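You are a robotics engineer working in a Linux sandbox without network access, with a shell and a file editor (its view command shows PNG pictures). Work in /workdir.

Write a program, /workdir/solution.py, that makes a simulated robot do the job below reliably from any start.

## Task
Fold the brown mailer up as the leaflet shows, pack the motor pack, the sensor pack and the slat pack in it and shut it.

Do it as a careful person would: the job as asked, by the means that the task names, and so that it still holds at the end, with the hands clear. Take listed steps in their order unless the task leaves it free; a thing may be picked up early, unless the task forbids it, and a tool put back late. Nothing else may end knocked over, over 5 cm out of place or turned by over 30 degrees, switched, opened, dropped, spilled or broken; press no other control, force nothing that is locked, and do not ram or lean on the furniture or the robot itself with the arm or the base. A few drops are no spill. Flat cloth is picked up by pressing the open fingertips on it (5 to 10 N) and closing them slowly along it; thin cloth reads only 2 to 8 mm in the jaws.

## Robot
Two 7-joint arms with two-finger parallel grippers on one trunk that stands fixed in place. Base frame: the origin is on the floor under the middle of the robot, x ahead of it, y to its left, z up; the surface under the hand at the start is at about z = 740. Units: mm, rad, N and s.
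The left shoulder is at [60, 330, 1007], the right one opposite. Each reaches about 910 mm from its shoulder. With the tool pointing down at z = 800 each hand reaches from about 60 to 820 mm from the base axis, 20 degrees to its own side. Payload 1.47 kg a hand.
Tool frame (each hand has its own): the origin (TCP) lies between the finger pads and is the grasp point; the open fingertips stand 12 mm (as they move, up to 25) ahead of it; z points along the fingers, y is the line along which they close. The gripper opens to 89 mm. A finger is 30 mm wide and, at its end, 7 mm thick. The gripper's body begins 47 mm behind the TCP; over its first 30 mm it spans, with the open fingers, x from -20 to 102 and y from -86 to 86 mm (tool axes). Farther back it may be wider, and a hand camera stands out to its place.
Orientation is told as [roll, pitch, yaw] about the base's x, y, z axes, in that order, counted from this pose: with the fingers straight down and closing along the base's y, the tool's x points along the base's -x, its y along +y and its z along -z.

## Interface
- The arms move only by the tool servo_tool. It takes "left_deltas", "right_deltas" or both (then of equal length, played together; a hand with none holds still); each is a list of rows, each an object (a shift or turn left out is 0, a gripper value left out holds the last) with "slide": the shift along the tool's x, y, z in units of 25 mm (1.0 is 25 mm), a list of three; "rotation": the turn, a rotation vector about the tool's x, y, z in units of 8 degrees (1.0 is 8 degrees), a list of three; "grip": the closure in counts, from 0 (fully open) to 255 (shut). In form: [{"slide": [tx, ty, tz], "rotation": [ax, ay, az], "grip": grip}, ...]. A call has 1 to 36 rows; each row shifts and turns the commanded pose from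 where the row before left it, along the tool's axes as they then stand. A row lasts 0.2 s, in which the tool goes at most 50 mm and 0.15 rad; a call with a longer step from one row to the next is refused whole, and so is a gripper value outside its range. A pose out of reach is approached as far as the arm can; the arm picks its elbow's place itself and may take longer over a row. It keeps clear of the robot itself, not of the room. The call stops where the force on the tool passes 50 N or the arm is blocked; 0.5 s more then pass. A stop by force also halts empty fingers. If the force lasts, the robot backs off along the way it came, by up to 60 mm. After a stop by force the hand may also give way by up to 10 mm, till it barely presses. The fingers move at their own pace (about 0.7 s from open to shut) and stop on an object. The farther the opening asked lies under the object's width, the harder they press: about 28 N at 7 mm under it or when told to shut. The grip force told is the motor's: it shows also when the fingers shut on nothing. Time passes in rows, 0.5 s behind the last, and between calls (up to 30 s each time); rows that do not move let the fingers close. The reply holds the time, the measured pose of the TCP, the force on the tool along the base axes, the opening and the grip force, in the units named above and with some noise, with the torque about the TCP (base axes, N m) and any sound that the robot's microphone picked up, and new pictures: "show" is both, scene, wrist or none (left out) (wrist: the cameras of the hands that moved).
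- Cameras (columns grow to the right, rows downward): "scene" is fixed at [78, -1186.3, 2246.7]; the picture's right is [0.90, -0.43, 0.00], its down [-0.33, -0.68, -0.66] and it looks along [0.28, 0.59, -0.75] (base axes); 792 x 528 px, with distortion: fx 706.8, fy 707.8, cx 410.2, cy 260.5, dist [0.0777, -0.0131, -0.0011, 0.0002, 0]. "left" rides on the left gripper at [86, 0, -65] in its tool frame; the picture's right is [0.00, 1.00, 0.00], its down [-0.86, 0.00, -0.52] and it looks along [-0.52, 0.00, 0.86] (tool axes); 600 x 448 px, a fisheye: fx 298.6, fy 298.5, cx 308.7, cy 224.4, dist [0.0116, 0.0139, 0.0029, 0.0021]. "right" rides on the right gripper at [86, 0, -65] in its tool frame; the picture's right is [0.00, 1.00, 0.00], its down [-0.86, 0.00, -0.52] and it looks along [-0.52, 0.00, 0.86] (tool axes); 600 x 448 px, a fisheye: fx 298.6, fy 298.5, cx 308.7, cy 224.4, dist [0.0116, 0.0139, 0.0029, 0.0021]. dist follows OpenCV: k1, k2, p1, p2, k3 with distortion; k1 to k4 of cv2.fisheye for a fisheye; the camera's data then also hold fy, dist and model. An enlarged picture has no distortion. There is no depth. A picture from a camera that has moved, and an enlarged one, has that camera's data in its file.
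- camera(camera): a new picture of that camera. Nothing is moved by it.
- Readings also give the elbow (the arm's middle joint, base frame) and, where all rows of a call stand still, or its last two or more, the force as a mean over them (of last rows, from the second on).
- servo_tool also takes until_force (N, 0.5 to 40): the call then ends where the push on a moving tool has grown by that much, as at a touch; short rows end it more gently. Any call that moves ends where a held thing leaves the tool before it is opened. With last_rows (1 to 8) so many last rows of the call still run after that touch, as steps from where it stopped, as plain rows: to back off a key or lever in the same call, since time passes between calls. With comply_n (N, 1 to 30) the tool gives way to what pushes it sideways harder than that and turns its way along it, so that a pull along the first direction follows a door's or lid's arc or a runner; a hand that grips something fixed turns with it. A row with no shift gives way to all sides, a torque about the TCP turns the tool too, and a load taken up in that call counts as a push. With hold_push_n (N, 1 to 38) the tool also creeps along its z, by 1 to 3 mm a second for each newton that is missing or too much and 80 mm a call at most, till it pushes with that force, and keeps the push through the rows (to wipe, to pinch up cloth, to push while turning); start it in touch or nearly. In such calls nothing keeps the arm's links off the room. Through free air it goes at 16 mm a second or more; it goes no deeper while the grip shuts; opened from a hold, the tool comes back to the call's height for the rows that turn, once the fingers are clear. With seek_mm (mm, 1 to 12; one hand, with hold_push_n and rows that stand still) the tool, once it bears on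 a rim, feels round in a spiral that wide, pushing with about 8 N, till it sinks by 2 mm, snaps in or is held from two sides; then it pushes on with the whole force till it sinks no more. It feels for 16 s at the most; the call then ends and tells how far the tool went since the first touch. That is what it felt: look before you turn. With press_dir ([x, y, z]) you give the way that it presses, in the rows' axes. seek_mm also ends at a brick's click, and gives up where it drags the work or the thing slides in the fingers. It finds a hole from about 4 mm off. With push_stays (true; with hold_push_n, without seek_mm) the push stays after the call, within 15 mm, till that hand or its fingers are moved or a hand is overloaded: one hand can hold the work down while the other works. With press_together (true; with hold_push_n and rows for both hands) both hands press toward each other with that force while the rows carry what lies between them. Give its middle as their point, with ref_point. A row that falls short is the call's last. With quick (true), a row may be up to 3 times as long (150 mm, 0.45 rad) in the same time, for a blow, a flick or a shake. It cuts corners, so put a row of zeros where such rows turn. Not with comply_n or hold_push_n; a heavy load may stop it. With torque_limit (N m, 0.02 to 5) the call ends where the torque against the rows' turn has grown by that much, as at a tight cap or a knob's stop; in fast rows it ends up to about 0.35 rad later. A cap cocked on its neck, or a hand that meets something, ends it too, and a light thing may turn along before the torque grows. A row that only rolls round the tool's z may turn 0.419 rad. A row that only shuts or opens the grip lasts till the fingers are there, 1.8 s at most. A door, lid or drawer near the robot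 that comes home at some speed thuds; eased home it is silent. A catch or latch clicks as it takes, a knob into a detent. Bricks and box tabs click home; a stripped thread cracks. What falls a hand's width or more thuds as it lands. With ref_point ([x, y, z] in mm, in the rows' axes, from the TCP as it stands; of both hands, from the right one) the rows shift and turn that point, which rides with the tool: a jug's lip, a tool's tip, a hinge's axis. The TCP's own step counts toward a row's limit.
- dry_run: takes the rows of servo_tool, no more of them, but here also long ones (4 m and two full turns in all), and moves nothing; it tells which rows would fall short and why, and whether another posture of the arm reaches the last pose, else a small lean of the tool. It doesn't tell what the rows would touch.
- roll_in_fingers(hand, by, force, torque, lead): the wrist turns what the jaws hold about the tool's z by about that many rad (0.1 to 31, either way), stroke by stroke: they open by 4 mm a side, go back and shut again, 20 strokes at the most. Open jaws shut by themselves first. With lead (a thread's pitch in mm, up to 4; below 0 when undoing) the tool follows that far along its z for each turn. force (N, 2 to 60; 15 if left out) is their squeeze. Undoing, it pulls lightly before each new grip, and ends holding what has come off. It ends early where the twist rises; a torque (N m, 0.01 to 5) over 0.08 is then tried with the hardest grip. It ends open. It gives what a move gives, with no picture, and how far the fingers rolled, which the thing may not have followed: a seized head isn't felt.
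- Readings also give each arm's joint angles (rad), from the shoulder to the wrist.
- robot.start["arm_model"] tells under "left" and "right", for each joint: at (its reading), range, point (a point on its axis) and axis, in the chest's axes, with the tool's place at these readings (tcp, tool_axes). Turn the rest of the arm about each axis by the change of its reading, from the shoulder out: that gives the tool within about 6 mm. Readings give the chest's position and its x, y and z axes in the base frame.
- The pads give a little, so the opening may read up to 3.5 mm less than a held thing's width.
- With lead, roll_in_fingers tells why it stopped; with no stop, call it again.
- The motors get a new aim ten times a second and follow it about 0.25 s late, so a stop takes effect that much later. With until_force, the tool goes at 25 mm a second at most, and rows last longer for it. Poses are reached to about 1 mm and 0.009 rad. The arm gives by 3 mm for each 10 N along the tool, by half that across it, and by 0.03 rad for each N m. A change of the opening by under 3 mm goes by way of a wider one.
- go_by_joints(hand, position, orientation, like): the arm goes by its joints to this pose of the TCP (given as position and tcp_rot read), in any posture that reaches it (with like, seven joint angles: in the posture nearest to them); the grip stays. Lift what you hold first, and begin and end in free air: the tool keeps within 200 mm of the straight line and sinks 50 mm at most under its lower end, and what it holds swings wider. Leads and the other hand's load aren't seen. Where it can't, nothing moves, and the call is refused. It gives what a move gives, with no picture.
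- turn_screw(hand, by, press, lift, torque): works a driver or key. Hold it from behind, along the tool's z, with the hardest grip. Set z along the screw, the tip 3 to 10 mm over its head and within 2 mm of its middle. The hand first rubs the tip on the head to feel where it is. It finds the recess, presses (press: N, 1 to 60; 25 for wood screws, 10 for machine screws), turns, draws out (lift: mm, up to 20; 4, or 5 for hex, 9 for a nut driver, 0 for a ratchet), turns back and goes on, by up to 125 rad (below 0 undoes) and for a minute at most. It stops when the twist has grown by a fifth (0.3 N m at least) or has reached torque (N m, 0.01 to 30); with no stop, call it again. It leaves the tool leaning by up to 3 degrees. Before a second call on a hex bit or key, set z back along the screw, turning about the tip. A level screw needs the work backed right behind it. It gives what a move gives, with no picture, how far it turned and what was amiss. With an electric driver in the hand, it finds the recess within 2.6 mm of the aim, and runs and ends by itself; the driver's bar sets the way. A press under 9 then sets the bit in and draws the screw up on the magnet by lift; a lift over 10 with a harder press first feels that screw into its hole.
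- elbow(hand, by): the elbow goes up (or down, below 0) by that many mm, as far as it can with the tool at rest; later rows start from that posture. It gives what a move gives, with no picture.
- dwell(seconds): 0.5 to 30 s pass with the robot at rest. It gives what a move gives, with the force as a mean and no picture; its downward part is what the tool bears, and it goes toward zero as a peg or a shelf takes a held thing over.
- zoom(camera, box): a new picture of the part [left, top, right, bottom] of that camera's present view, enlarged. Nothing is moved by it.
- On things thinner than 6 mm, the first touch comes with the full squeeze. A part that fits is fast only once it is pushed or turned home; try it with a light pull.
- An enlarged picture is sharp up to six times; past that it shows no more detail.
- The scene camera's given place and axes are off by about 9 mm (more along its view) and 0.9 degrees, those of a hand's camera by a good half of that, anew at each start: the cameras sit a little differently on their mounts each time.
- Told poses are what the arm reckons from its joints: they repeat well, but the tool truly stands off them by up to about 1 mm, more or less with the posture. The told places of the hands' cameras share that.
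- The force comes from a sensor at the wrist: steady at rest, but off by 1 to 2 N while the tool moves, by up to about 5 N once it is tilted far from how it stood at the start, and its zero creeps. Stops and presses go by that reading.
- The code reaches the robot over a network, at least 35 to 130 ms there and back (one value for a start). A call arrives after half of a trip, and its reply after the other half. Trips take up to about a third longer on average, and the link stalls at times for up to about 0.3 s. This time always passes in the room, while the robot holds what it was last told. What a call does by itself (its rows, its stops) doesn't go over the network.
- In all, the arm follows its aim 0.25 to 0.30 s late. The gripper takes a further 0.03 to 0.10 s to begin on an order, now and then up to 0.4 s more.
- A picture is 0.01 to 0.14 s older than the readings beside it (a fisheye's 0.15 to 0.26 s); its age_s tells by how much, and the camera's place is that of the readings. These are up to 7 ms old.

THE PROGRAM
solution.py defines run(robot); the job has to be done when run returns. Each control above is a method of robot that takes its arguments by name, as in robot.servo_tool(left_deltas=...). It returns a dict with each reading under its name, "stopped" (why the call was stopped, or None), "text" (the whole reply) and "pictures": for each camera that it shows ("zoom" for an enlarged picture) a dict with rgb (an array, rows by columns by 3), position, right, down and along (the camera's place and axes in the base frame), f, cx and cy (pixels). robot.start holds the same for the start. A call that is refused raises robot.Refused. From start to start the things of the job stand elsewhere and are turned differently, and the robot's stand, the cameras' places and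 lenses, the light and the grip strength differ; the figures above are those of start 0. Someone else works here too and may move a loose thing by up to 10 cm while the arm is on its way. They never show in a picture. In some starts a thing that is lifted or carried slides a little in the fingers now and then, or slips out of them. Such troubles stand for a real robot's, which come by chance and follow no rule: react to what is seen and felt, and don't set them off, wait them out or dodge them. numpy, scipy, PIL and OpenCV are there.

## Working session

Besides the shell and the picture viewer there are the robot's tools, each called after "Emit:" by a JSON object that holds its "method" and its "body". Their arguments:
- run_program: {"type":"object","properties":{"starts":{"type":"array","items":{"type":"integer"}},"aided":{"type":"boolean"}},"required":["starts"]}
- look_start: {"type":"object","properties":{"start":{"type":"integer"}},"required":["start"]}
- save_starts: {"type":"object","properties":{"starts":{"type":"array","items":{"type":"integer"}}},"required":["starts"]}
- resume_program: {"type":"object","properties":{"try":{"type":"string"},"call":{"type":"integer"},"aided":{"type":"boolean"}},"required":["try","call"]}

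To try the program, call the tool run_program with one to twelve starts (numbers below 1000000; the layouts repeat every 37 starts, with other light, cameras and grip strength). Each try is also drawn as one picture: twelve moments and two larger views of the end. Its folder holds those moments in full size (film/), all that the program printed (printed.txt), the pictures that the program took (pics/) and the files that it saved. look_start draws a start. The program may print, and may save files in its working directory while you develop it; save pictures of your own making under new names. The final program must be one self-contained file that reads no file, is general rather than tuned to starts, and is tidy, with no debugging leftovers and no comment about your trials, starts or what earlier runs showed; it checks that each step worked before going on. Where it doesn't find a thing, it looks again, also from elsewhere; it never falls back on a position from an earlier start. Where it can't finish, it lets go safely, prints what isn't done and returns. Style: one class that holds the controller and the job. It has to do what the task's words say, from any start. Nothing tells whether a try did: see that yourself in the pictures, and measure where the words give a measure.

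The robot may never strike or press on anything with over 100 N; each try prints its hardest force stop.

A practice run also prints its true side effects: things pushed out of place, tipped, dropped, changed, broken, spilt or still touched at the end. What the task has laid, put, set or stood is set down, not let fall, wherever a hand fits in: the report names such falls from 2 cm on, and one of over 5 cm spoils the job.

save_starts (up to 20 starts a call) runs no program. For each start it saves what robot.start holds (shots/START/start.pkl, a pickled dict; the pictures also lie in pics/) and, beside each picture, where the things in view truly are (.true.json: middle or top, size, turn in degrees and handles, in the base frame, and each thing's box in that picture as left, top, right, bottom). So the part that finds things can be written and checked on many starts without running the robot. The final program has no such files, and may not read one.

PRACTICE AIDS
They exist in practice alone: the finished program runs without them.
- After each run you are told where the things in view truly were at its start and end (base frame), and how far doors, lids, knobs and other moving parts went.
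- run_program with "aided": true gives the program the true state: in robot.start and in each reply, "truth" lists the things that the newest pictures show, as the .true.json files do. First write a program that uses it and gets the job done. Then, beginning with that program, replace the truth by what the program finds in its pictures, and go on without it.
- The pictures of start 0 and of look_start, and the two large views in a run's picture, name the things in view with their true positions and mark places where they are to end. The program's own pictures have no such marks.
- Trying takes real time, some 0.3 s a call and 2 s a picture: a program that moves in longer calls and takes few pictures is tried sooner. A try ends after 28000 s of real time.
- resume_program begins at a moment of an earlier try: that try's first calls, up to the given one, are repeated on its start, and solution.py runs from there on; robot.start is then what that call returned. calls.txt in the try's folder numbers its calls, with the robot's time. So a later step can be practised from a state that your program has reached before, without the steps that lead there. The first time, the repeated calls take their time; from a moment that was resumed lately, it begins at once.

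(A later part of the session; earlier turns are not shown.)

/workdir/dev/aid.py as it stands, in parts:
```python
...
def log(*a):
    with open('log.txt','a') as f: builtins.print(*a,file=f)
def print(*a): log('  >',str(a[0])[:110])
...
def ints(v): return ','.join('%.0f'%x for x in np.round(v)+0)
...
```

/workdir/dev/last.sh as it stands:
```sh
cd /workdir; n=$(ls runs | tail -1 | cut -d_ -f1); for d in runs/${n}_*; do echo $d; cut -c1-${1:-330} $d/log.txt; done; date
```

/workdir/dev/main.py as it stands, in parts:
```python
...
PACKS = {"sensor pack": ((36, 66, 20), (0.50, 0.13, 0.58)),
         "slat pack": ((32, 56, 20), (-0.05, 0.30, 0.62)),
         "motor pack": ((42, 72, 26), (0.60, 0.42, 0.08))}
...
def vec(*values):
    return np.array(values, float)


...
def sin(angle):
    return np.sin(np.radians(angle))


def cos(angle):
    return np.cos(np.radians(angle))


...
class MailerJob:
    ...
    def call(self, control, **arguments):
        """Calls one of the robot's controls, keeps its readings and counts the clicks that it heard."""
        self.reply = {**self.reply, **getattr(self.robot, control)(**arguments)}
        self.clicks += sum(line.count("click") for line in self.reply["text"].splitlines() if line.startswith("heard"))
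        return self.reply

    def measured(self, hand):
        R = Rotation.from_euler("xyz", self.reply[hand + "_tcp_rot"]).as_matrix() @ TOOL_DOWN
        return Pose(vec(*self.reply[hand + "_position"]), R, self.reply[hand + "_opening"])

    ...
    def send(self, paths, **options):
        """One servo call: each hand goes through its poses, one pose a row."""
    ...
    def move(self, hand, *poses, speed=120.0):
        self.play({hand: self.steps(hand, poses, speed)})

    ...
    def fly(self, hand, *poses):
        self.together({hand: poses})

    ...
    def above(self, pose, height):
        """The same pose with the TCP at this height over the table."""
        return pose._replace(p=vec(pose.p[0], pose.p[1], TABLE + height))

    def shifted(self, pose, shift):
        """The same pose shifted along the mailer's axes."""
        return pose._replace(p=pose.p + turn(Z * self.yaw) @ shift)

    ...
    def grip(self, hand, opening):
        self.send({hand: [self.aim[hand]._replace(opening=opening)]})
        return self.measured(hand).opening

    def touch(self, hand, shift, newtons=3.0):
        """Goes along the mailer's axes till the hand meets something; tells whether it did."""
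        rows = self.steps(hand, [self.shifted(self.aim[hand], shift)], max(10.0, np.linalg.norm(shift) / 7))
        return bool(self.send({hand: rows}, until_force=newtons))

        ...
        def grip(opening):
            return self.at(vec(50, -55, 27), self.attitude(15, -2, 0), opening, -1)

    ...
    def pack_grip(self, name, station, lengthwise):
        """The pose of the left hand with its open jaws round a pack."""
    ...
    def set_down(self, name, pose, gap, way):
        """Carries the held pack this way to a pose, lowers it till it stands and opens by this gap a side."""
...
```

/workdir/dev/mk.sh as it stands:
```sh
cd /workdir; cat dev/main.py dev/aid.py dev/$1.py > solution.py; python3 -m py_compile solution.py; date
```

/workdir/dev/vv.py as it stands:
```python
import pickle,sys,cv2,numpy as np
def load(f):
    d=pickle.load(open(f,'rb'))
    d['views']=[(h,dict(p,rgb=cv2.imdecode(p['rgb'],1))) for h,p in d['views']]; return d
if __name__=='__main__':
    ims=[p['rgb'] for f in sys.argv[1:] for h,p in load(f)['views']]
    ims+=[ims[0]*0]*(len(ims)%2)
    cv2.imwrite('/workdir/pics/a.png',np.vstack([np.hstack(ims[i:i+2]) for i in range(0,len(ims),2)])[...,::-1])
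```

View /workdir/pics/a.png

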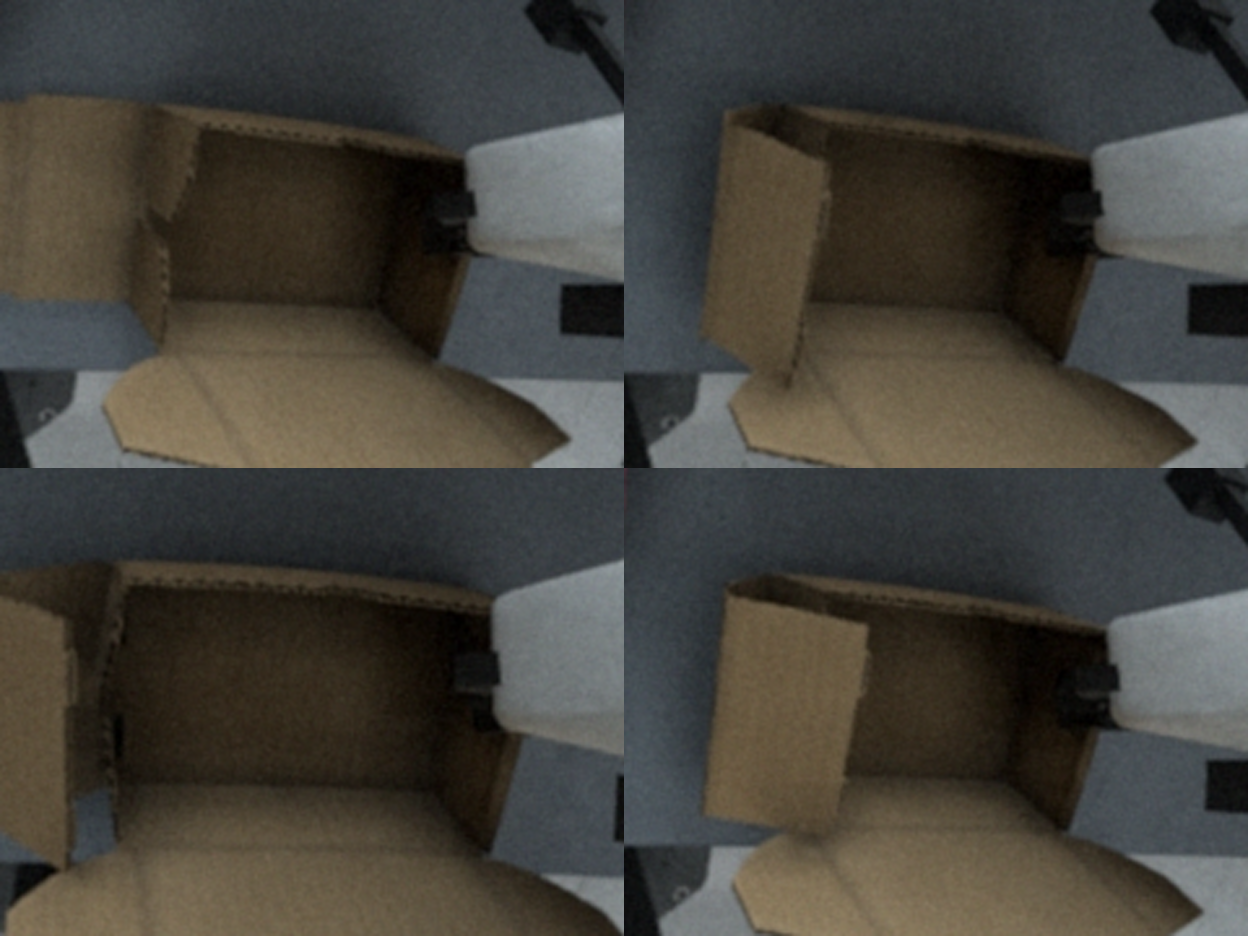

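```bash
cd /workdir && python3 - <<'E'
import pickle,glob
for r in ('373','372','370','376'):
  for f in sorted(glob.glob(f'runs/055_start{r}/v2*.pkl')+glob.glob('runs/055_start373/v3*.pkl')*(r=='373')):
    d=pickle.load(open(f,'rb'))
    if 'T' not in d or not any(k in f for k in('lock','row','low')): continue
    print(r,f[-14:],[(''.join(w[0] for w in n.split()),t['now'],round(t['at'])) for n,t in d['T'].items() if 'now' in t and ('outer' in n or 'top' in n or 'inner' in n)])
d=pickle.load(open('runs/055_start373/v320_row.pkl','rb'))
print([n for n in d['T']]); print(d['T']['left inner wall'])
E
```

```text
373 /v212_lock.pkl [('row', 0.7, 514), ('rwt', 0.3, 514), ('riw', 0.1, 514), ('liw', 99.7, 514), ('low', 0.0, 380), ('lwt', 79.5, 514)]
373 3/v219_low.pkl [('row', 0.7, 526), ('rwt', 0.3, 526), ('riw', 0.1, 526), ('liw', 91.0, 526), ('low', 0.0, 380), ('lwt', 88.3, 526)]
373 3/v241_row.pkl [('row', 0.7, 526), ('rwt', 0.3, 526), ('riw', 0.1, 526), ('liw', 92.0, 575), ('low', 89.8, 575), ('lwt', 88.5, 575)]
373 /v257_lock.pkl [('row', 0.7, 526), ('rwt', 0.3, 526), ('riw', 0.1, 526), ('liw', 89.5, 599), ('low', 89.6, 599), ('lwt', 91.0, 599)]
373 3/v261_row.pkl [('row', 0.7, 526), ('rwt', 0.3, 526), ('riw', 0.1, 526), ('liw', 89.5, 602), ('low', 89.6, 602), ('lwt', 90.9, 602)]
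373 /v277_lock.pkl [('row', 0.7, 526), ('rwt', 0.3, 526), ('riw', 0.1, 526), ('liw', 89.9, 629), ('low', 89.6, 629), ('lwt', 90.6, 629)]
373 3/v281_row.pkl [('row', 0.7, 526), ('rwt', 0.3, 526), ('riw', 0.1, 526), ('liw', 89.9, 632), ('low', 89.6, 632), ('lwt', 90.6, 632)]
373 /v296_lock.pkl [('row', 0.7, 526), ('rwt', 0.3, 526), ('riw', 0.1, 526), ('liw', 90.9, 656), ('low', 89.6, 656), ('lwt', 89.5, 656)]
373 3/v300_row.pkl [('row', 0.7, 526), ('rwt', 0.3, 526), ('riw', 0.1, 526), ('liw', 90.9, 660), ('low', 89.6, 660), ('lwt', 89.5, 660)]
373 /v316_lock.pkl [('row', 0.7, 526), ('rwt', 0.3, 526), ('riw', 0.1, 526), ('liw', 92.0, 686), ('low', 89.6, 686), ('lwt', 88.4, 686)]
373 3/v320_row.pkl [('row', 0.7, 526), ('rwt', 0.3, 526), ('riw', 0.1, 526), ('liw', 92.0, 689), ('low', 89.6, 689), ('lwt', 88.4, 689)]
372 /v206_lock.pkl [('row', 0.7, 498), ('rwt', 0.2, 498), ('riw', 0.2, 498), ('low', 0.0, 363), ('liw', 99.0, 498), ('lwt', 80.2, 498)]
372 2/v213_low.pkl [('row', 0.7, 508), ('rwt', 0.2, 508), ('riw', 0.2, 508), ('low', 0.0, 363), ('liw', 86.4, 508), ('lwt', 92.9, 508)]
372 2/v235_row.pkl [('row', 0.7, 508), ('rwt', 0.2, 508), ('riw', 0.2, 508), ('low', 89.6, 557), ('liw', 87.5, 557), ('lwt', 92.9, 557)]
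372 /v250_lock.pkl [('row', 0.7, 508), ('rwt', 80.0, 582), ('riw', 99.2, 582), ('low', 89.8, 582), ('liw', 87.5, 582), ('lwt', 92.9, 582)]
372 2/v257_row.pkl [('row', 0.7, 508), ('rwt', 90.8, 593), ('riw', 88.5, 593), ('low', 89.9, 593), ('liw', 87.5, 593), ('lwt', 93.0, 593)]
370 0/v206_low.pkl [('row', 0.7, 506), ('rwt', 1.0, 506), ('riw', 0.5, 506), ('liw', 86.3, 506), ('lwt', 93.0, 506), ('low', 0.4, 350)]
370 0/v228_row.pkl [('row', 50.4, 555), ('rwt', 1.0, 506), ('riw', 0.5, 506), ('liw', 87.3, 555), ('lwt', 93.2, 555), ('low', 89.9, 555)]
370 /v243_lock.pkl [('row', 50.4, 555), ('rwt', 80.0, 579), ('riw', 99.2, 579), ('liw', 87.3, 579), ('lwt', 93.2, 579), ('low', 89.9, 579)]
370 0/v250_row.pkl [('row', 50.4, 555), ('rwt', 92.8, 589), ('riw', 86.5, 589), ('liw', 87.3, 589), ('lwt', 93.2, 589), ('low', 89.9, 589)]
376 /v204_lock.pkl [('rwt', 0.6, 498), ('riw', 0.3, 498), ('row', 0.5, 498), ('liw', 98.9, 498), ('lwt', 80.3, 498), ('low', 0.0, 361)]
376 6/v217_low.pkl [('rwt', 0.5, 520), ('riw', 0.3, 520), ('row', 0.5, 520), ('liw', 86.5, 520), ('lwt', 92.8, 520), ('low', 0.0, 361)]
376 6/v239_row.pkl [('rwt', 0.5, 520), ('riw', 0.3, 520), ('row', 50.7, 569), ('liw', 87.5, 569), ('lwt', 92.9, 569), ('low', 89.6, 569)]
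376 /v254_lock.pkl [('rwt', 79.8, 593), ('riw', 99.4, 593), ('row', 50.7, 569), ('liw', 87.5, 593), ('lwt', 93.0, 593), ('low', 89.6, 593)]
376 6/v261_row.pkl [('rwt', 89.3, 602), ('riw', 90.0, 602), ('row', 50.7, 569), ('liw', 87.5, 602), ('lwt', 93.0, 602), ('low', 89.6, 602)]
['brown mailer', 'motor pack', 'inside', 'sensor pack', 'slat pack', 'right front ear', 'front wall', 'folded pink t-shirt', 'right outer wall', 'left front ear', 'right wall top', 'right inner wall', 'motor clamp', 'left inner wall', 'left outer wall', 'left wall top', 'right back ear', 'mailer leaflet', 'right lid wing', 'left back ear', 'laundry basket', 'pink t-shirt', 'back wall', 'end sensor', 'left lid wing', 'tuck flap', 'lid']
{'name': 'brown mailer left inner wall', 'centre': [459.0, -190.0, 774.0], 'handles': [[459.0, -189.0, 751.0]], 'moves': 'turns', 'axis': [-1.0, 0.0, 0.0], 'pivot': [459.0, -190.0, 804.0], 'now': 92.0, 'shut_open': [90.0, 0.0], 'at': 689.2}
```

```bash
cd /workdir && cat dev/end.sh; sh dev/end.sh 055_start373; ls runs/055_start373/pics | tail -30
```

```text
cd /workdir; d=$(ls -d runs/*${1} | tail -1); python3 -c "
from PIL import Image
i=Image.open('$d/film.png'); i.crop((0,600,1280,1000)).save('pics/a.png')"
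298_left.json
298_left.png
299_scene.json
299_scene.png
314_left.json
314_left.png
315_scene.json
315_scene.png
318_left.json
318_left.png
319_scene.json
319_scene.png
333_left.json
333_left.png
334_scene.json
334_scene.png
337_left.json
337_left.png
338_scene.json
338_scene.png
353_left.json
353_left.png
354_scene.json
354_scene.png
357_left.json
357_left.png
358_scene.json
358_scene.png
359_scene.json
359_scene.png
```

```bash
cd /workdir && for d in 370 372 376 377 378 380 381 383 384 386; do echo $d; grep '^   in' runs/055_start$d/log.txt | sed 's/match [-0-9,]*//; s/|-\?[0-9][0-9][0-9],[-0-9,]*//g' | tr '\n' ';' | tr -s ' '; echo; done
```

```text
370
 in ; in -26 |-25,6,13,1 ; in -45 |-45,7,13,0 ; in -45,24 |-46,7,13,0 |25,8,13,0 ; in -45,47 |-46,7,13,0 |48,7,13,0 ; in -51,49,1 |-48,7,13,0 |50,8,13,1 |1,7,16,0;
372
 in ; in -24 |-24,5,13,0 ; in -46 |-44,6,13,0 ; in -46,27 |-44,6,13,0 |27,6,13,0 ; in -46,49 |-44,6,13,0 |49,4,13,0 ; in -47,54,4 |-48,6,13,-2 |55,4,13,1 |4,6,16,0;
376
 in ; in -24 |-25,5,13,-1 ; in -45 |-46,4,13,0 ; in -45,26 |-46,4,13,0 |25,3,13,-1 ; in -44,47 |-46,4,13,0 |47,3,13,-1 ; in -47,49,2 |-48,4,13,0 |49,3,13,-1 |1,5,16,-1;
377
 in ; in -25 |-25,6,13,0 ; in -46 |-46,6,13,0 ; in -45,25 |-46,6,13,-1 |25,4,13,0 ; in -45,49 |-45,6,13,-1 |48,3,13,-1 ; in -48,54,4 |-48,5,13,-2 |54,2,13,-1 |4,6,16,-1;
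378
 in ; in -24 |-24,6,13,0 ; in -45 |-45,6,13,0 ; in -44,26 |-45,6,13,0 |25,6,13,0 ; in -45,49 |-45,6,13,0 |48,5,13,0 ; in -50,54,3 |-50,6,13,-1 |54,5,13,1 |3,5,16,0;
380
 in ; in -24 |-23,6,13,0 ; in -45 |-43,6,13,0 ; in -46,26 |-44,6,13,0 |27,6,13,0 ; in -46,49 |-43,6,13,0 |49,6,13,0 ; in -46,54,5 |-46,6,13,0 |54,6,13,1 |5,5,16,0;
381
 in ; in -24 |-25,7,13,0 ; in -45 |-46,8,13,0 ; in -45,26 |-46,8,13,0 |25,7,13,0 ; in -45,46 |-46,8,13,0 |47,7,13,0 ; in -50,52,1 |-51,8,13,-1 |53,7,13,1 |2,8,16,0;
383
 in ; in -24 |-24,6,13,0 ; in -46 |-44,7,13,0 ; in -46,27 |-44,7,13,0 |26,5,13,0 ; in -46,48 |-44,7,13,0 |48,5,13,0 ; in -47,52,4 |-46,7,13,-1 |52,5,13,1 |4,4,16,0;
384
 in ; in -26 |-27,2,13,0 ; in -46 |-46,2,13,0 ; in -45,24 |-46,2,13,0 |24,3,13,0 ; in -45,46 |-47,2,13,0 |46,2,13,0 ; in -48,48,1 |-49,2,13,0 |48,2,13,-1 |0,4,16,0;
386
 in ; in -24 |-24,4,13,1 ; in -44 |-45,4,13,0 ; in -44,27 |-45,5,13,0 |26,5,13,0 ; in -45,48 |-45,5,13,0 |48,5,13,0 ; in -48,53,4 |-49,4,13,0 |53,4,13,0 |3,6,16,0;
```

```bash
cd /workdir && for d in 370 376 384 372 377 378 380; do n=$(ls runs/055_start$d/v*_packs_inside.pkl | tail -1 | sed 's/.*v\([0-9]*\)_.*/\1/'); echo -n "$d $n: "; awk -v n=$n '$1>=n-16 && $1<=n-4 {if(p) printf "%.1f%s ", $2-p, substr($4,1,1); p=$2} END{print ""}' runs/055_start$d/calls.txt; done; grep -n "pack" runs/055_start372/log.txt | tail -5 | cut -c1-200
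```

```text
370 338: 0.2c 4.1s 1.1d 0.1c 1.3s 3.0s 1.3s 5.1s 4.0s 1.1s 1.0s 1.9s 
376 349: 0.1c 2.5s 1.1d 0.1c 1.3s 3.1s 1.0s 2.9s 4.0s 1.2s 1.1s 1.9s 
384 336: 0.0c 3.2s 1.0d 0.1c 1.2s 3.0s 1.2s 2.8s 3.9s 1.0s 1.0s 1.8s 
372 344: 0.1c 2.7s 1.1d 0.2c 1.9s 3.1s 1.1s 2.9s 4.0s 1.3s 1.1s 1.9s 
377 338: 0.0c 2.3s 1.1d 0.0c 1.3s 2.9s 1.0s 2.8s 3.8s 1.0s 1.3s 1.8s 
378 343: 0.1c 2.4s 1.1d 0.1c 1.3s 3.8s 1.0s 2.9s 4.0s 1.0s 1.8s 2.6s 
380 340: 0.0c 3.1s 1.0d 0.1c 1.2s 3.0s 1.8s 2.7s 3.9s 1.0s 1.0s 1.8s 
25:packs_ins #288  m3 435,39,90    
27:packs_ins #298  m3 435,39,90    
29:packs_ins #316  m3 435,39,90    
31:packs_ins #326  m3 435,39,90    
33:packs_ins #344  m4 435,39,90    
```

```bash
cd /workdir && cat > dev/t3.py <<'E'
class A(Aid):
    def where(s,n):
        s.call('camera',camera='scene'); t=s.robot.T[n]; return vec(*t['centre'][:2],t['yaw'])
    def test(s):
        s.room=vec(357,285); s.station=vec(0,0,0)
        for n,y in (('sensor pack',0),('motor pack',-80)):
            st=s.where(n); g=s.pack_grip(n,st,False)
            s.fly('left',s.above(g,150),s.shifted(g,24*Z)); s.move('left',g); held=s.grip('left',PACKS[n][0][0]-9)
            p=s.pack_grip(n,vec(400,430+y,90),False)
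            if y==0: s.set_down(n,p,7,[s.shifted(p,42*Z)])
        s.fly('left',*[s.shifted(q,42*Z)._replace(opening=33) for q in (g,p)])
        for v in 'AABBCCDDEE':
            a=s.where('sensor pack'); p=s.pack_grip(n,vec(*(a[:2]-46*vec(cos(a[2]),sin(a[2]))*np.sign(sin(a[2]))),a[2]),False)._replace(opening=33)
            s.move('left',s.shifted(p,12*Z)); s.touch('left',-20*Z); held=s.measured('left').opening
            b=s.where('sensor pack'); h=s.aim['left']
            if v=='A': s.grip('left',held+5)
            if v=='B': s.send({'left':[h._replace(opening=o) for o in np.linspace(33,held+5,5)[1:]]})
            if v=='C': s.send({'left':[h._replace(opening=o,p=h.p+0.1*i*Z) for i,o in enumerate(np.linspace(33,held+5,15)[1:])]})
            if v=='D': s.grip('left',held+3.3)
            if v=='E': s.grip('left',held+8)
            o=s.measured('left').opening; c=s.where('sensor pack')
            log(v,'held %.1f open %.1f'%(held,o),'pre',ints(b-a),'moved',ints(c-b),'reach %.1f'%(np.hypot(*(c-s.where('motor pack'))[:2])-18))
            s.grip('left',33); s.move('left',s.shifted(s.aim['left'],12*Z))
def run(robot): A(robot).test()
E
sh dev/mk.sh t3
```

```text
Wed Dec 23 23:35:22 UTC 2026
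```

Emit:
{"method": "run_program", "body": {"starts": [370,378], "aided": true}}

```text
start 370: the program ran to its end; ended at 100 s after 103 calls; force stops 0; side effects: spare motor is still touched; picture: runs/056_start370/film.png
truly, at the start (base frame, mm): brown mailer middle [571.0, -218.0, 741.0], turned -111.0 degrees; motor pack middle [426.0, 228.0, 753.0], turned 2.0 degrees; brown mailer inside top [575.0, -220.0, 743.0], turned -111.0 degrees; sensor pack middle [418.0, 51.0, 750.0], turned -53.0 degrees; slat pack middle [509.0, -19.0, 750.0], turned -109.0 degrees; folded pink t-shirt middle [650.0, 147.0, 771.0], turned -89.0 degrees; folded pink t-shirt middle [658.0, 152.0, 750.0], turned -91.0 degrees; brown mailer right front ear middle [455.0, -290.0, 741.0], turned to -0.0 degrees (shut 90.0, open 0.0); brown mailer front wall middle [493.0, -188.0, 741.0], turned to 0.0 degrees (shut 90.0, open 0.0); brown mailer left front ear middle [532.0, -87.0, 741.0], turned to -0.0 degrees (shut 90.0, open 0.0); brown mailer right outer wall middle [529.0, -329.0, 741.0], turned to -0.0 degrees (shut 90.0, open 0.0); brown mailer right wall top middle [517.0, -361.0, 741.0], turned to 0.0 degrees (shut 90.0, open 0.0); brown mailer right inner wall middle [506.0, -392.0, 741.0], turned to 0.0 degrees (shut 90.0, open 0.0); brown mailer left inner wall middle [637.0, -44.0, 741.0], turned to 0.0 degrees (shut 90.0, open 0.0); motor clamp middle [500.0, 455.0, 758.0], turned -90.0 degrees; brown mailer left wall top middle [625.0, -75.0, 741.0], turned to 0.0 degrees (shut 90.0, open 0.0)
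truly, at the end (base frame, mm): brown mailer middle [571.0, -218.0, 741.0], turned -111.0 degrees; motor pack middle [402.0, 418.0, 765.0], turned 97.0 degrees; brown mailer inside top [575.0, -220.0, 743.0], turned -111.0 degrees; sensor pack middle [397.0, 463.0, 750.0], turned -83.0 degrees; slat pack middle [509.0, -19.0, 750.0], turned -109.0 degrees; motor clamp middle [500.0, 455.0, 758.0], turned -90.0 degrees; gear motor middle [504.0, 555.0, 760.0], turned -90.0 degrees; end sensor middle [570.0, 456.0, 754.0], turned -90.0 degrees; end sensor middle [570.0, 522.0, 754.0], turned -90.0 degrees; black thumb nut middle [572.0, 585.0, 747.0], turned 90.0 degrees; black thumb nut middle [640.0, 465.0, 747.0], turned 90.0 degrees; black thumb nut middle [640.0, 525.0, 747.0], turned 90.0 degrees; black thumb nut middle [640.0, 585.0, 747.0], turned 90.0 degrees; guide rail middle [580.0, 650.0, 746.0], turned 0.0 degrees; end stop middle [745.0, 465.0, 749.0], turned -90.0 degrees; brown mailer right front ear middle [455.0, -290.0, 741.0], turned to -0.0 degrees (shut 90.0, open 0.0)
truly, parts that move: brown mailer right front ear turns from 90 (shut) to 0 (open) degrees: -0 at the start, -0 to -0 on the way, -0 at the end; brown mailer front wall turns from 90 (shut) to 0 (open) degrees: 0 at the start, 0 to 0 on the way, 0 at the end; brown mailer left front ear turns from 90 (shut) to 0 (open) degrees: -0 at the start, -0 to -0 on the way, -0 at the end; brown mailer right outer wall turns from 90 (shut) to 0 (open) degrees: -0 at the start, -0 to -0 on the way, -0 at the end; brown mailer right wall top turns from 90 (shut) to 0 (open) degrees: 0 at the start, 0 to 0 on the way, 0 at the end; brown mailer right inner wall turns from 90 (shut) to 0 (open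) degrees: 0 at the start, 0 to 0 on the way, 0 at the end; brown mailer left inner wall turns from 90 (shut) to 0 (open) degrees: 0 at the start, 0 to 0 on the way, 0 at the end; brown mailer left wall top turns from 90 (shut) to 0 (open) degrees: 0 at the start, 0 to 0 on the way, 0 at the end

start 378: the program ran to its end; ended at 108 s after 104 calls; force stops 0; side effects: motor pack was let fall 3 cm into its place; picture: runs/056_start378/film.png
truly, at the start (base frame, mm): brown mailer middle [477.0, -239.0, 741.0], turned -52.0 degrees; motor pack middle [462.0, 42.0, 753.0], turned 157.0 degrees; brown mailer inside top [481.0, -236.0, 743.0], turned -52.0 degrees; sensor pack middle [449.0, 142.0, 750.0], turned 134.0 degrees; slat pack middle [400.0, 228.0, 750.0], turned 100.0 degrees; brown mailer right outer wall middle [551.0, -332.0, 741.0], turned to -0.0 degrees (shut 90.0, open 0.0); brown mailer right wall top middle [572.0, -359.0, 741.0], turned to 0.0 degrees (shut 90.0, open 0.0); brown mailer right back ear middle [610.0, -272.0, 741.0], turned to 0.0 degrees (shut 90.0, open 0.0); brown mailer right front ear middle [479.0, -375.0, 741.0], turned to -0.0 degrees (shut 90.0, open 0.0); brown mailer right inner wall middle [593.0, -385.0, 741.0], turned to 0.0 degrees (shut 90.0, open 0.0); brown mailer back wall middle [544.0, -186.0, 741.0], turned to -0.0 degrees (shut 90.0, open 0.0); brown mailer front wall middle [411.0, -291.0, 741.0], turned to 0.0 degrees (shut 90.0, open 0.0); brown mailer right lid wing middle [671.0, -213.0, 741.0], turned to 0.0 degrees (shut 90.0, open 0.0); brown mailer lid middle [609.0, -135.0, 741.0], turned to -0.0 degrees (shut 90.0, open 0.0); brown mailer left outer wall middle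 [404.0, -145.0, 741.0], turned to -0.0 degrees (shut 90.0, open 0.0); brown mailer left back ear middle [475.0, -102.0, 741.0], turned to 0.0 degrees (shut 90.0, open 0.0)
truly, at the end (base frame, mm): brown mailer middle [477.0, -239.0, 741.0], turned -52.0 degrees; motor pack middle [454.0, 64.0, 753.0], turned 160.0 degrees; brown mailer inside top [481.0, -236.0, 743.0], turned -52.0 degrees; sensor pack middle [402.0, 434.0, 750.0], turned 90.0 degrees; slat pack middle [400.0, 228.0, 750.0], turned 100.0 degrees; motor clamp middle [500.0, 455.0, 758.0], turned -90.0 degrees; end sensor middle [570.0, 456.0, 754.0], turned -90.0 degrees; gear motor middle [504.0, 555.0, 760.0], turned -90.0 degrees; end sensor middle [570.0, 522.0, 754.0], turned -90.0 degrees; black thumb nut middle [640.0, 465.0, 747.0], turned 90.0 degrees; brown mailer right outer wall middle [551.0, -332.0, 741.0], turned to -0.0 degrees (shut 90.0, open 0.0); brown mailer right wall top middle [572.0, -359.0, 741.0], turned to 0.0 degrees (shut 90.0, open 0.0); black thumb nut middle [572.0, 585.0, 747.0], turned 90.0 degrees; brown mailer right back ear middle [610.0, -272.0, 741.0], turned to 0.0 degrees (shut 90.0, open 0.0); brown mailer right front ear middle [479.0, -375.0, 741.0], turned to -0.0 degrees (shut 90.0, open 0.0); brown mailer right inner wall middle [593.0, -385.0, 741.0], turned to 0.0 degrees (shut 90.0, open 0.0)
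truly, parts that move: brown mailer right outer wall turns from 90 (shut) to 0 (open) degrees: -0 at the start, -0 to -0 on the way, -0 at the end; brown mailer right wall top turns from 90 (shut) to 0 (open) degrees: 0 at the start, 0 to 0 on the way, 0 at the end; brown mailer right back ear turns from 90 (shut) to 0 (open) degrees: 0 at the start, 0 to 0 on the way, 0 at the end; brown mailer right front ear turns from 90 (shut) to 0 (open) degrees: -0 at the start, -0 to -0 on the way, -0 at the end; brown mailer right inner wall turns from 90 (shut) to 0 (open) degrees: 0 at the start, 0 to 0 on the way, 0 at the end; brown mailer back wall turns from 90 (shut) to 0 (open) degrees: -0 at the start, -0 to -0 on the way, -0 at the end; brown mailer front wall turns from 90 (shut) to 0 (open) degrees: 0 at the start, 0 to 0 on the way, 0 at the end; brown mailer right lid wing turns from 90 (shut) to 0 (open) degrees: 0 at the start, 0 to 0 on the way, 0 at the end
```

```bash
cd /workdir && sh dev/last.sh
```

```text
runs/056_start370
A held 42.0 open 47.2 pre 0,0,1 moved 0,6,0 reach 34.0
A held 42.0 open 47.2 pre 0,0,0 moved 0,3,0 reach 31.0
B held 42.0 open 46.8 pre 0,1,1 moved 0,7,1 reach 36.0
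B held 42.0 open 46.3 pre 0,0,0 moved 0,7,2 reach 35.1
C held 42.0 open 46.8 pre -1,1,0 moved 0,7,1 reach 35.3
C held 42.0 open 46.8 pre 0,0,0 moved 0,1,1 reach 29.4
D held 42.0 open 45.2 pre 0,0,0 moved 0,0,0 reach 28.5
D held 42.0 open 45.2 pre 0,0,0 moved 0,0,0 reach 28.5
E held 42.0 open 50.0 pre 0,0,0 moved 0,0,0 reach 28.4
E held 42.0 open 50.4 pre 0,0,0 moved 0,0,0 reach 27.4
runs/056_start378
  test l #13 lost row 8 (left hand):  32.8 88.8
A held 32.8 open 37.7 pre 1,0,0 moved 0,0,0 reach 351.8
A held 32.8 open 37.7 pre 0,0,0 moved 0,0,0 reach 351.8
B held 32.8 open 37.9 pre 0,0,0 moved 0,0,0 reach 351.8
B held 33.2 open 37.9 pre 0,0,0 moved 0,1,0 reach 355.8
C held 33.2 open 37.9 pre 0,0,0 moved 0,0,0 reach 354.8
C held 33.2 open 38.4 pre 0,0,0 moved 0,1,0 reach 355.8
D held 33.2 open 36.4 pre 0,0,0 moved 0,0,0 reach 355.8
D held 33.2 open 36.4 pre 1,0,0 moved 0,0,0 reach 355.6
E held 33.2 open 41.2 pre 0,0,0 moved 0,0,0 reach 355.6
E held 33.2 open 41.2 pre 0,0,0 moved 0,0,0 reach 355.6
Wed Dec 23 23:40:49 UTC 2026
```

```bash
cd /workdir && grep -H "set_down\|pack slipped\|thud" runs/05[0-5]*/log.txt runs/04[6-9]*/log.txt | cut -c1-170 | head -40
```

```text
runs/053_start22/log.txt:  set_down l #284 e -1,1,0 F 0,0,0 q [ 0.9 -0.2  0.6] stopped in row 7 (left hand): the held thing left the tool; the commanded pose is now the m
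runs/053_start22/log.txt:  > Drawing back: the motor pack slipped out of the jaws.
runs/054_start25/log.txt:    777.3 heard: thud
runs/054_start25/log.txt:  set_down l #365 lost row 15 (left hand): 23.2 88.8
runs/054_start25/log.txt:  > Drawing back: the slat pack slipped out of the jaws.
runs/054_start25/log.txt:  set_down l #397 lost row 10 (left hand): 23.2 88.8
runs/054_start25/log.txt:  > Drawing back: the slat pack slipped out of the jaws.
runs/055_start370/log.txt:  set_down l #42 lost row 8 (left hand):  27.6 88.8
runs/055_start381/log.txt:  set_down l #62 lost row 7 (left hand):  33.3 88.8
runs/055_start381/log.txt:  > Drawing back: the motor pack slipped out of the jaws.
```

```bash
cd /workdir && cat dev/off.py dev/ov.py dev/reg.py; python3 dev/ov.py runs/055_start375/v277* runs/055_start375/v285* runs/055_start375/v234* runs/055_start375/v306*
```

```text
import sys; sys.path.insert(0,'/workdir/dev')
from main import *
from vv import load
np.set_printoptions(precision=2,suppress=True,linewidth=200)
class Fake:
    def __init__(s,r): s.start=r
def job(f):
    d=load(f); j=MailerJob(Fake(d['views'][0][1]['reply'])); j.mount=d['state']['mount']; j.room=d['state']['room']; j.folds=d.get('folds',{}); j.station=d.get('guess'); V=[]
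    for h,p in d['views']:
        j.reply=p['reply']; V.append(j.view(h,p))
    return j,V,d
"""overlay fit on saved views"""
from off import *
def show(j,V,st,folds):
    o=[]
    for v in V:
        a=v.picture['rgb'].copy(); a[~v.clear]=a[~v.clear]//2
        for m,c in((v.card,(0,255,0)),(j.silhouette(v,mailer_outlines(st,folds)),(255,0,0))):
            a[cv2.morphologyEx(np.uint8(m),cv2.MORPH_GRADIENT,np.ones((2,2),np.uint8))>0]=c
        o.append(a)
    return o
def save(ims,cols=2):
    ims=ims+[ims[0]*0]*(-len(ims)%cols)
    cv2.imwrite('/workdir/pics/a.png',np.vstack([np.hstack(ims[i:i+cols]) for i in range(0,len(ims),cols)])[...,::-1])
if __name__=='__main__':
    ims=[]
    for f in sys.argv[1:]:
        j,V,d=job(f); ims+=show(j,V,d['state']['station'],d['state']['folds'])
    save(ims)
"refit all saved surveys of these runs"
from off import *
import glob,collections
S=collections.defaultdict(list)
for f in sorted(sum([glob.glob(f'../runs/{p}*/v*.pkl') for p in sys.argv[1:]],[])):
    k=f.split('/v')[1][4:-4]
    if k in('end','lidcheck') or k.startswith('pack') and len(k)==6 or '053_start25' in f or '053_start22/v' in f and f.split('/v')[1]>'31': continue
    j,V,d=job(f); loose={n:j.folds[n] for n in('back wall','lid') if n in j.folds}
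    if j.folds.get(('inner wall',-1),0)>80 and k not in('low','lock'): loose.pop('back wall'); j.folds['back wall']=90
    F=[j.find_mailer(V,j.station,{**loose,**dict(o)},range(-30,31,15)) for o in d['outcomes'] or [()]]
    b=min(F,key=lambda x:x[2]+.003*(x is not F[0])); e=b[0]-d['true']; e[2]=wrap(e[2]); S[k].append([100*b[2],*abs(e),min([100*(x[2]-F[0][2]) for x in F[1:]]+[99])])
    if b is not F[0] or b[2]>.08 or abs(e).max()>4: print(f[8:],[round(100*x[2]) for x in F],e)
for k,v in S.items(): v=np.array(v); print('%-12s'%k[:12],len(v),'mean',v.mean(0)[:4].round(1),'max',v.max(0)[:4].round(1),'margin %.1f'%v[:,4].min())
```

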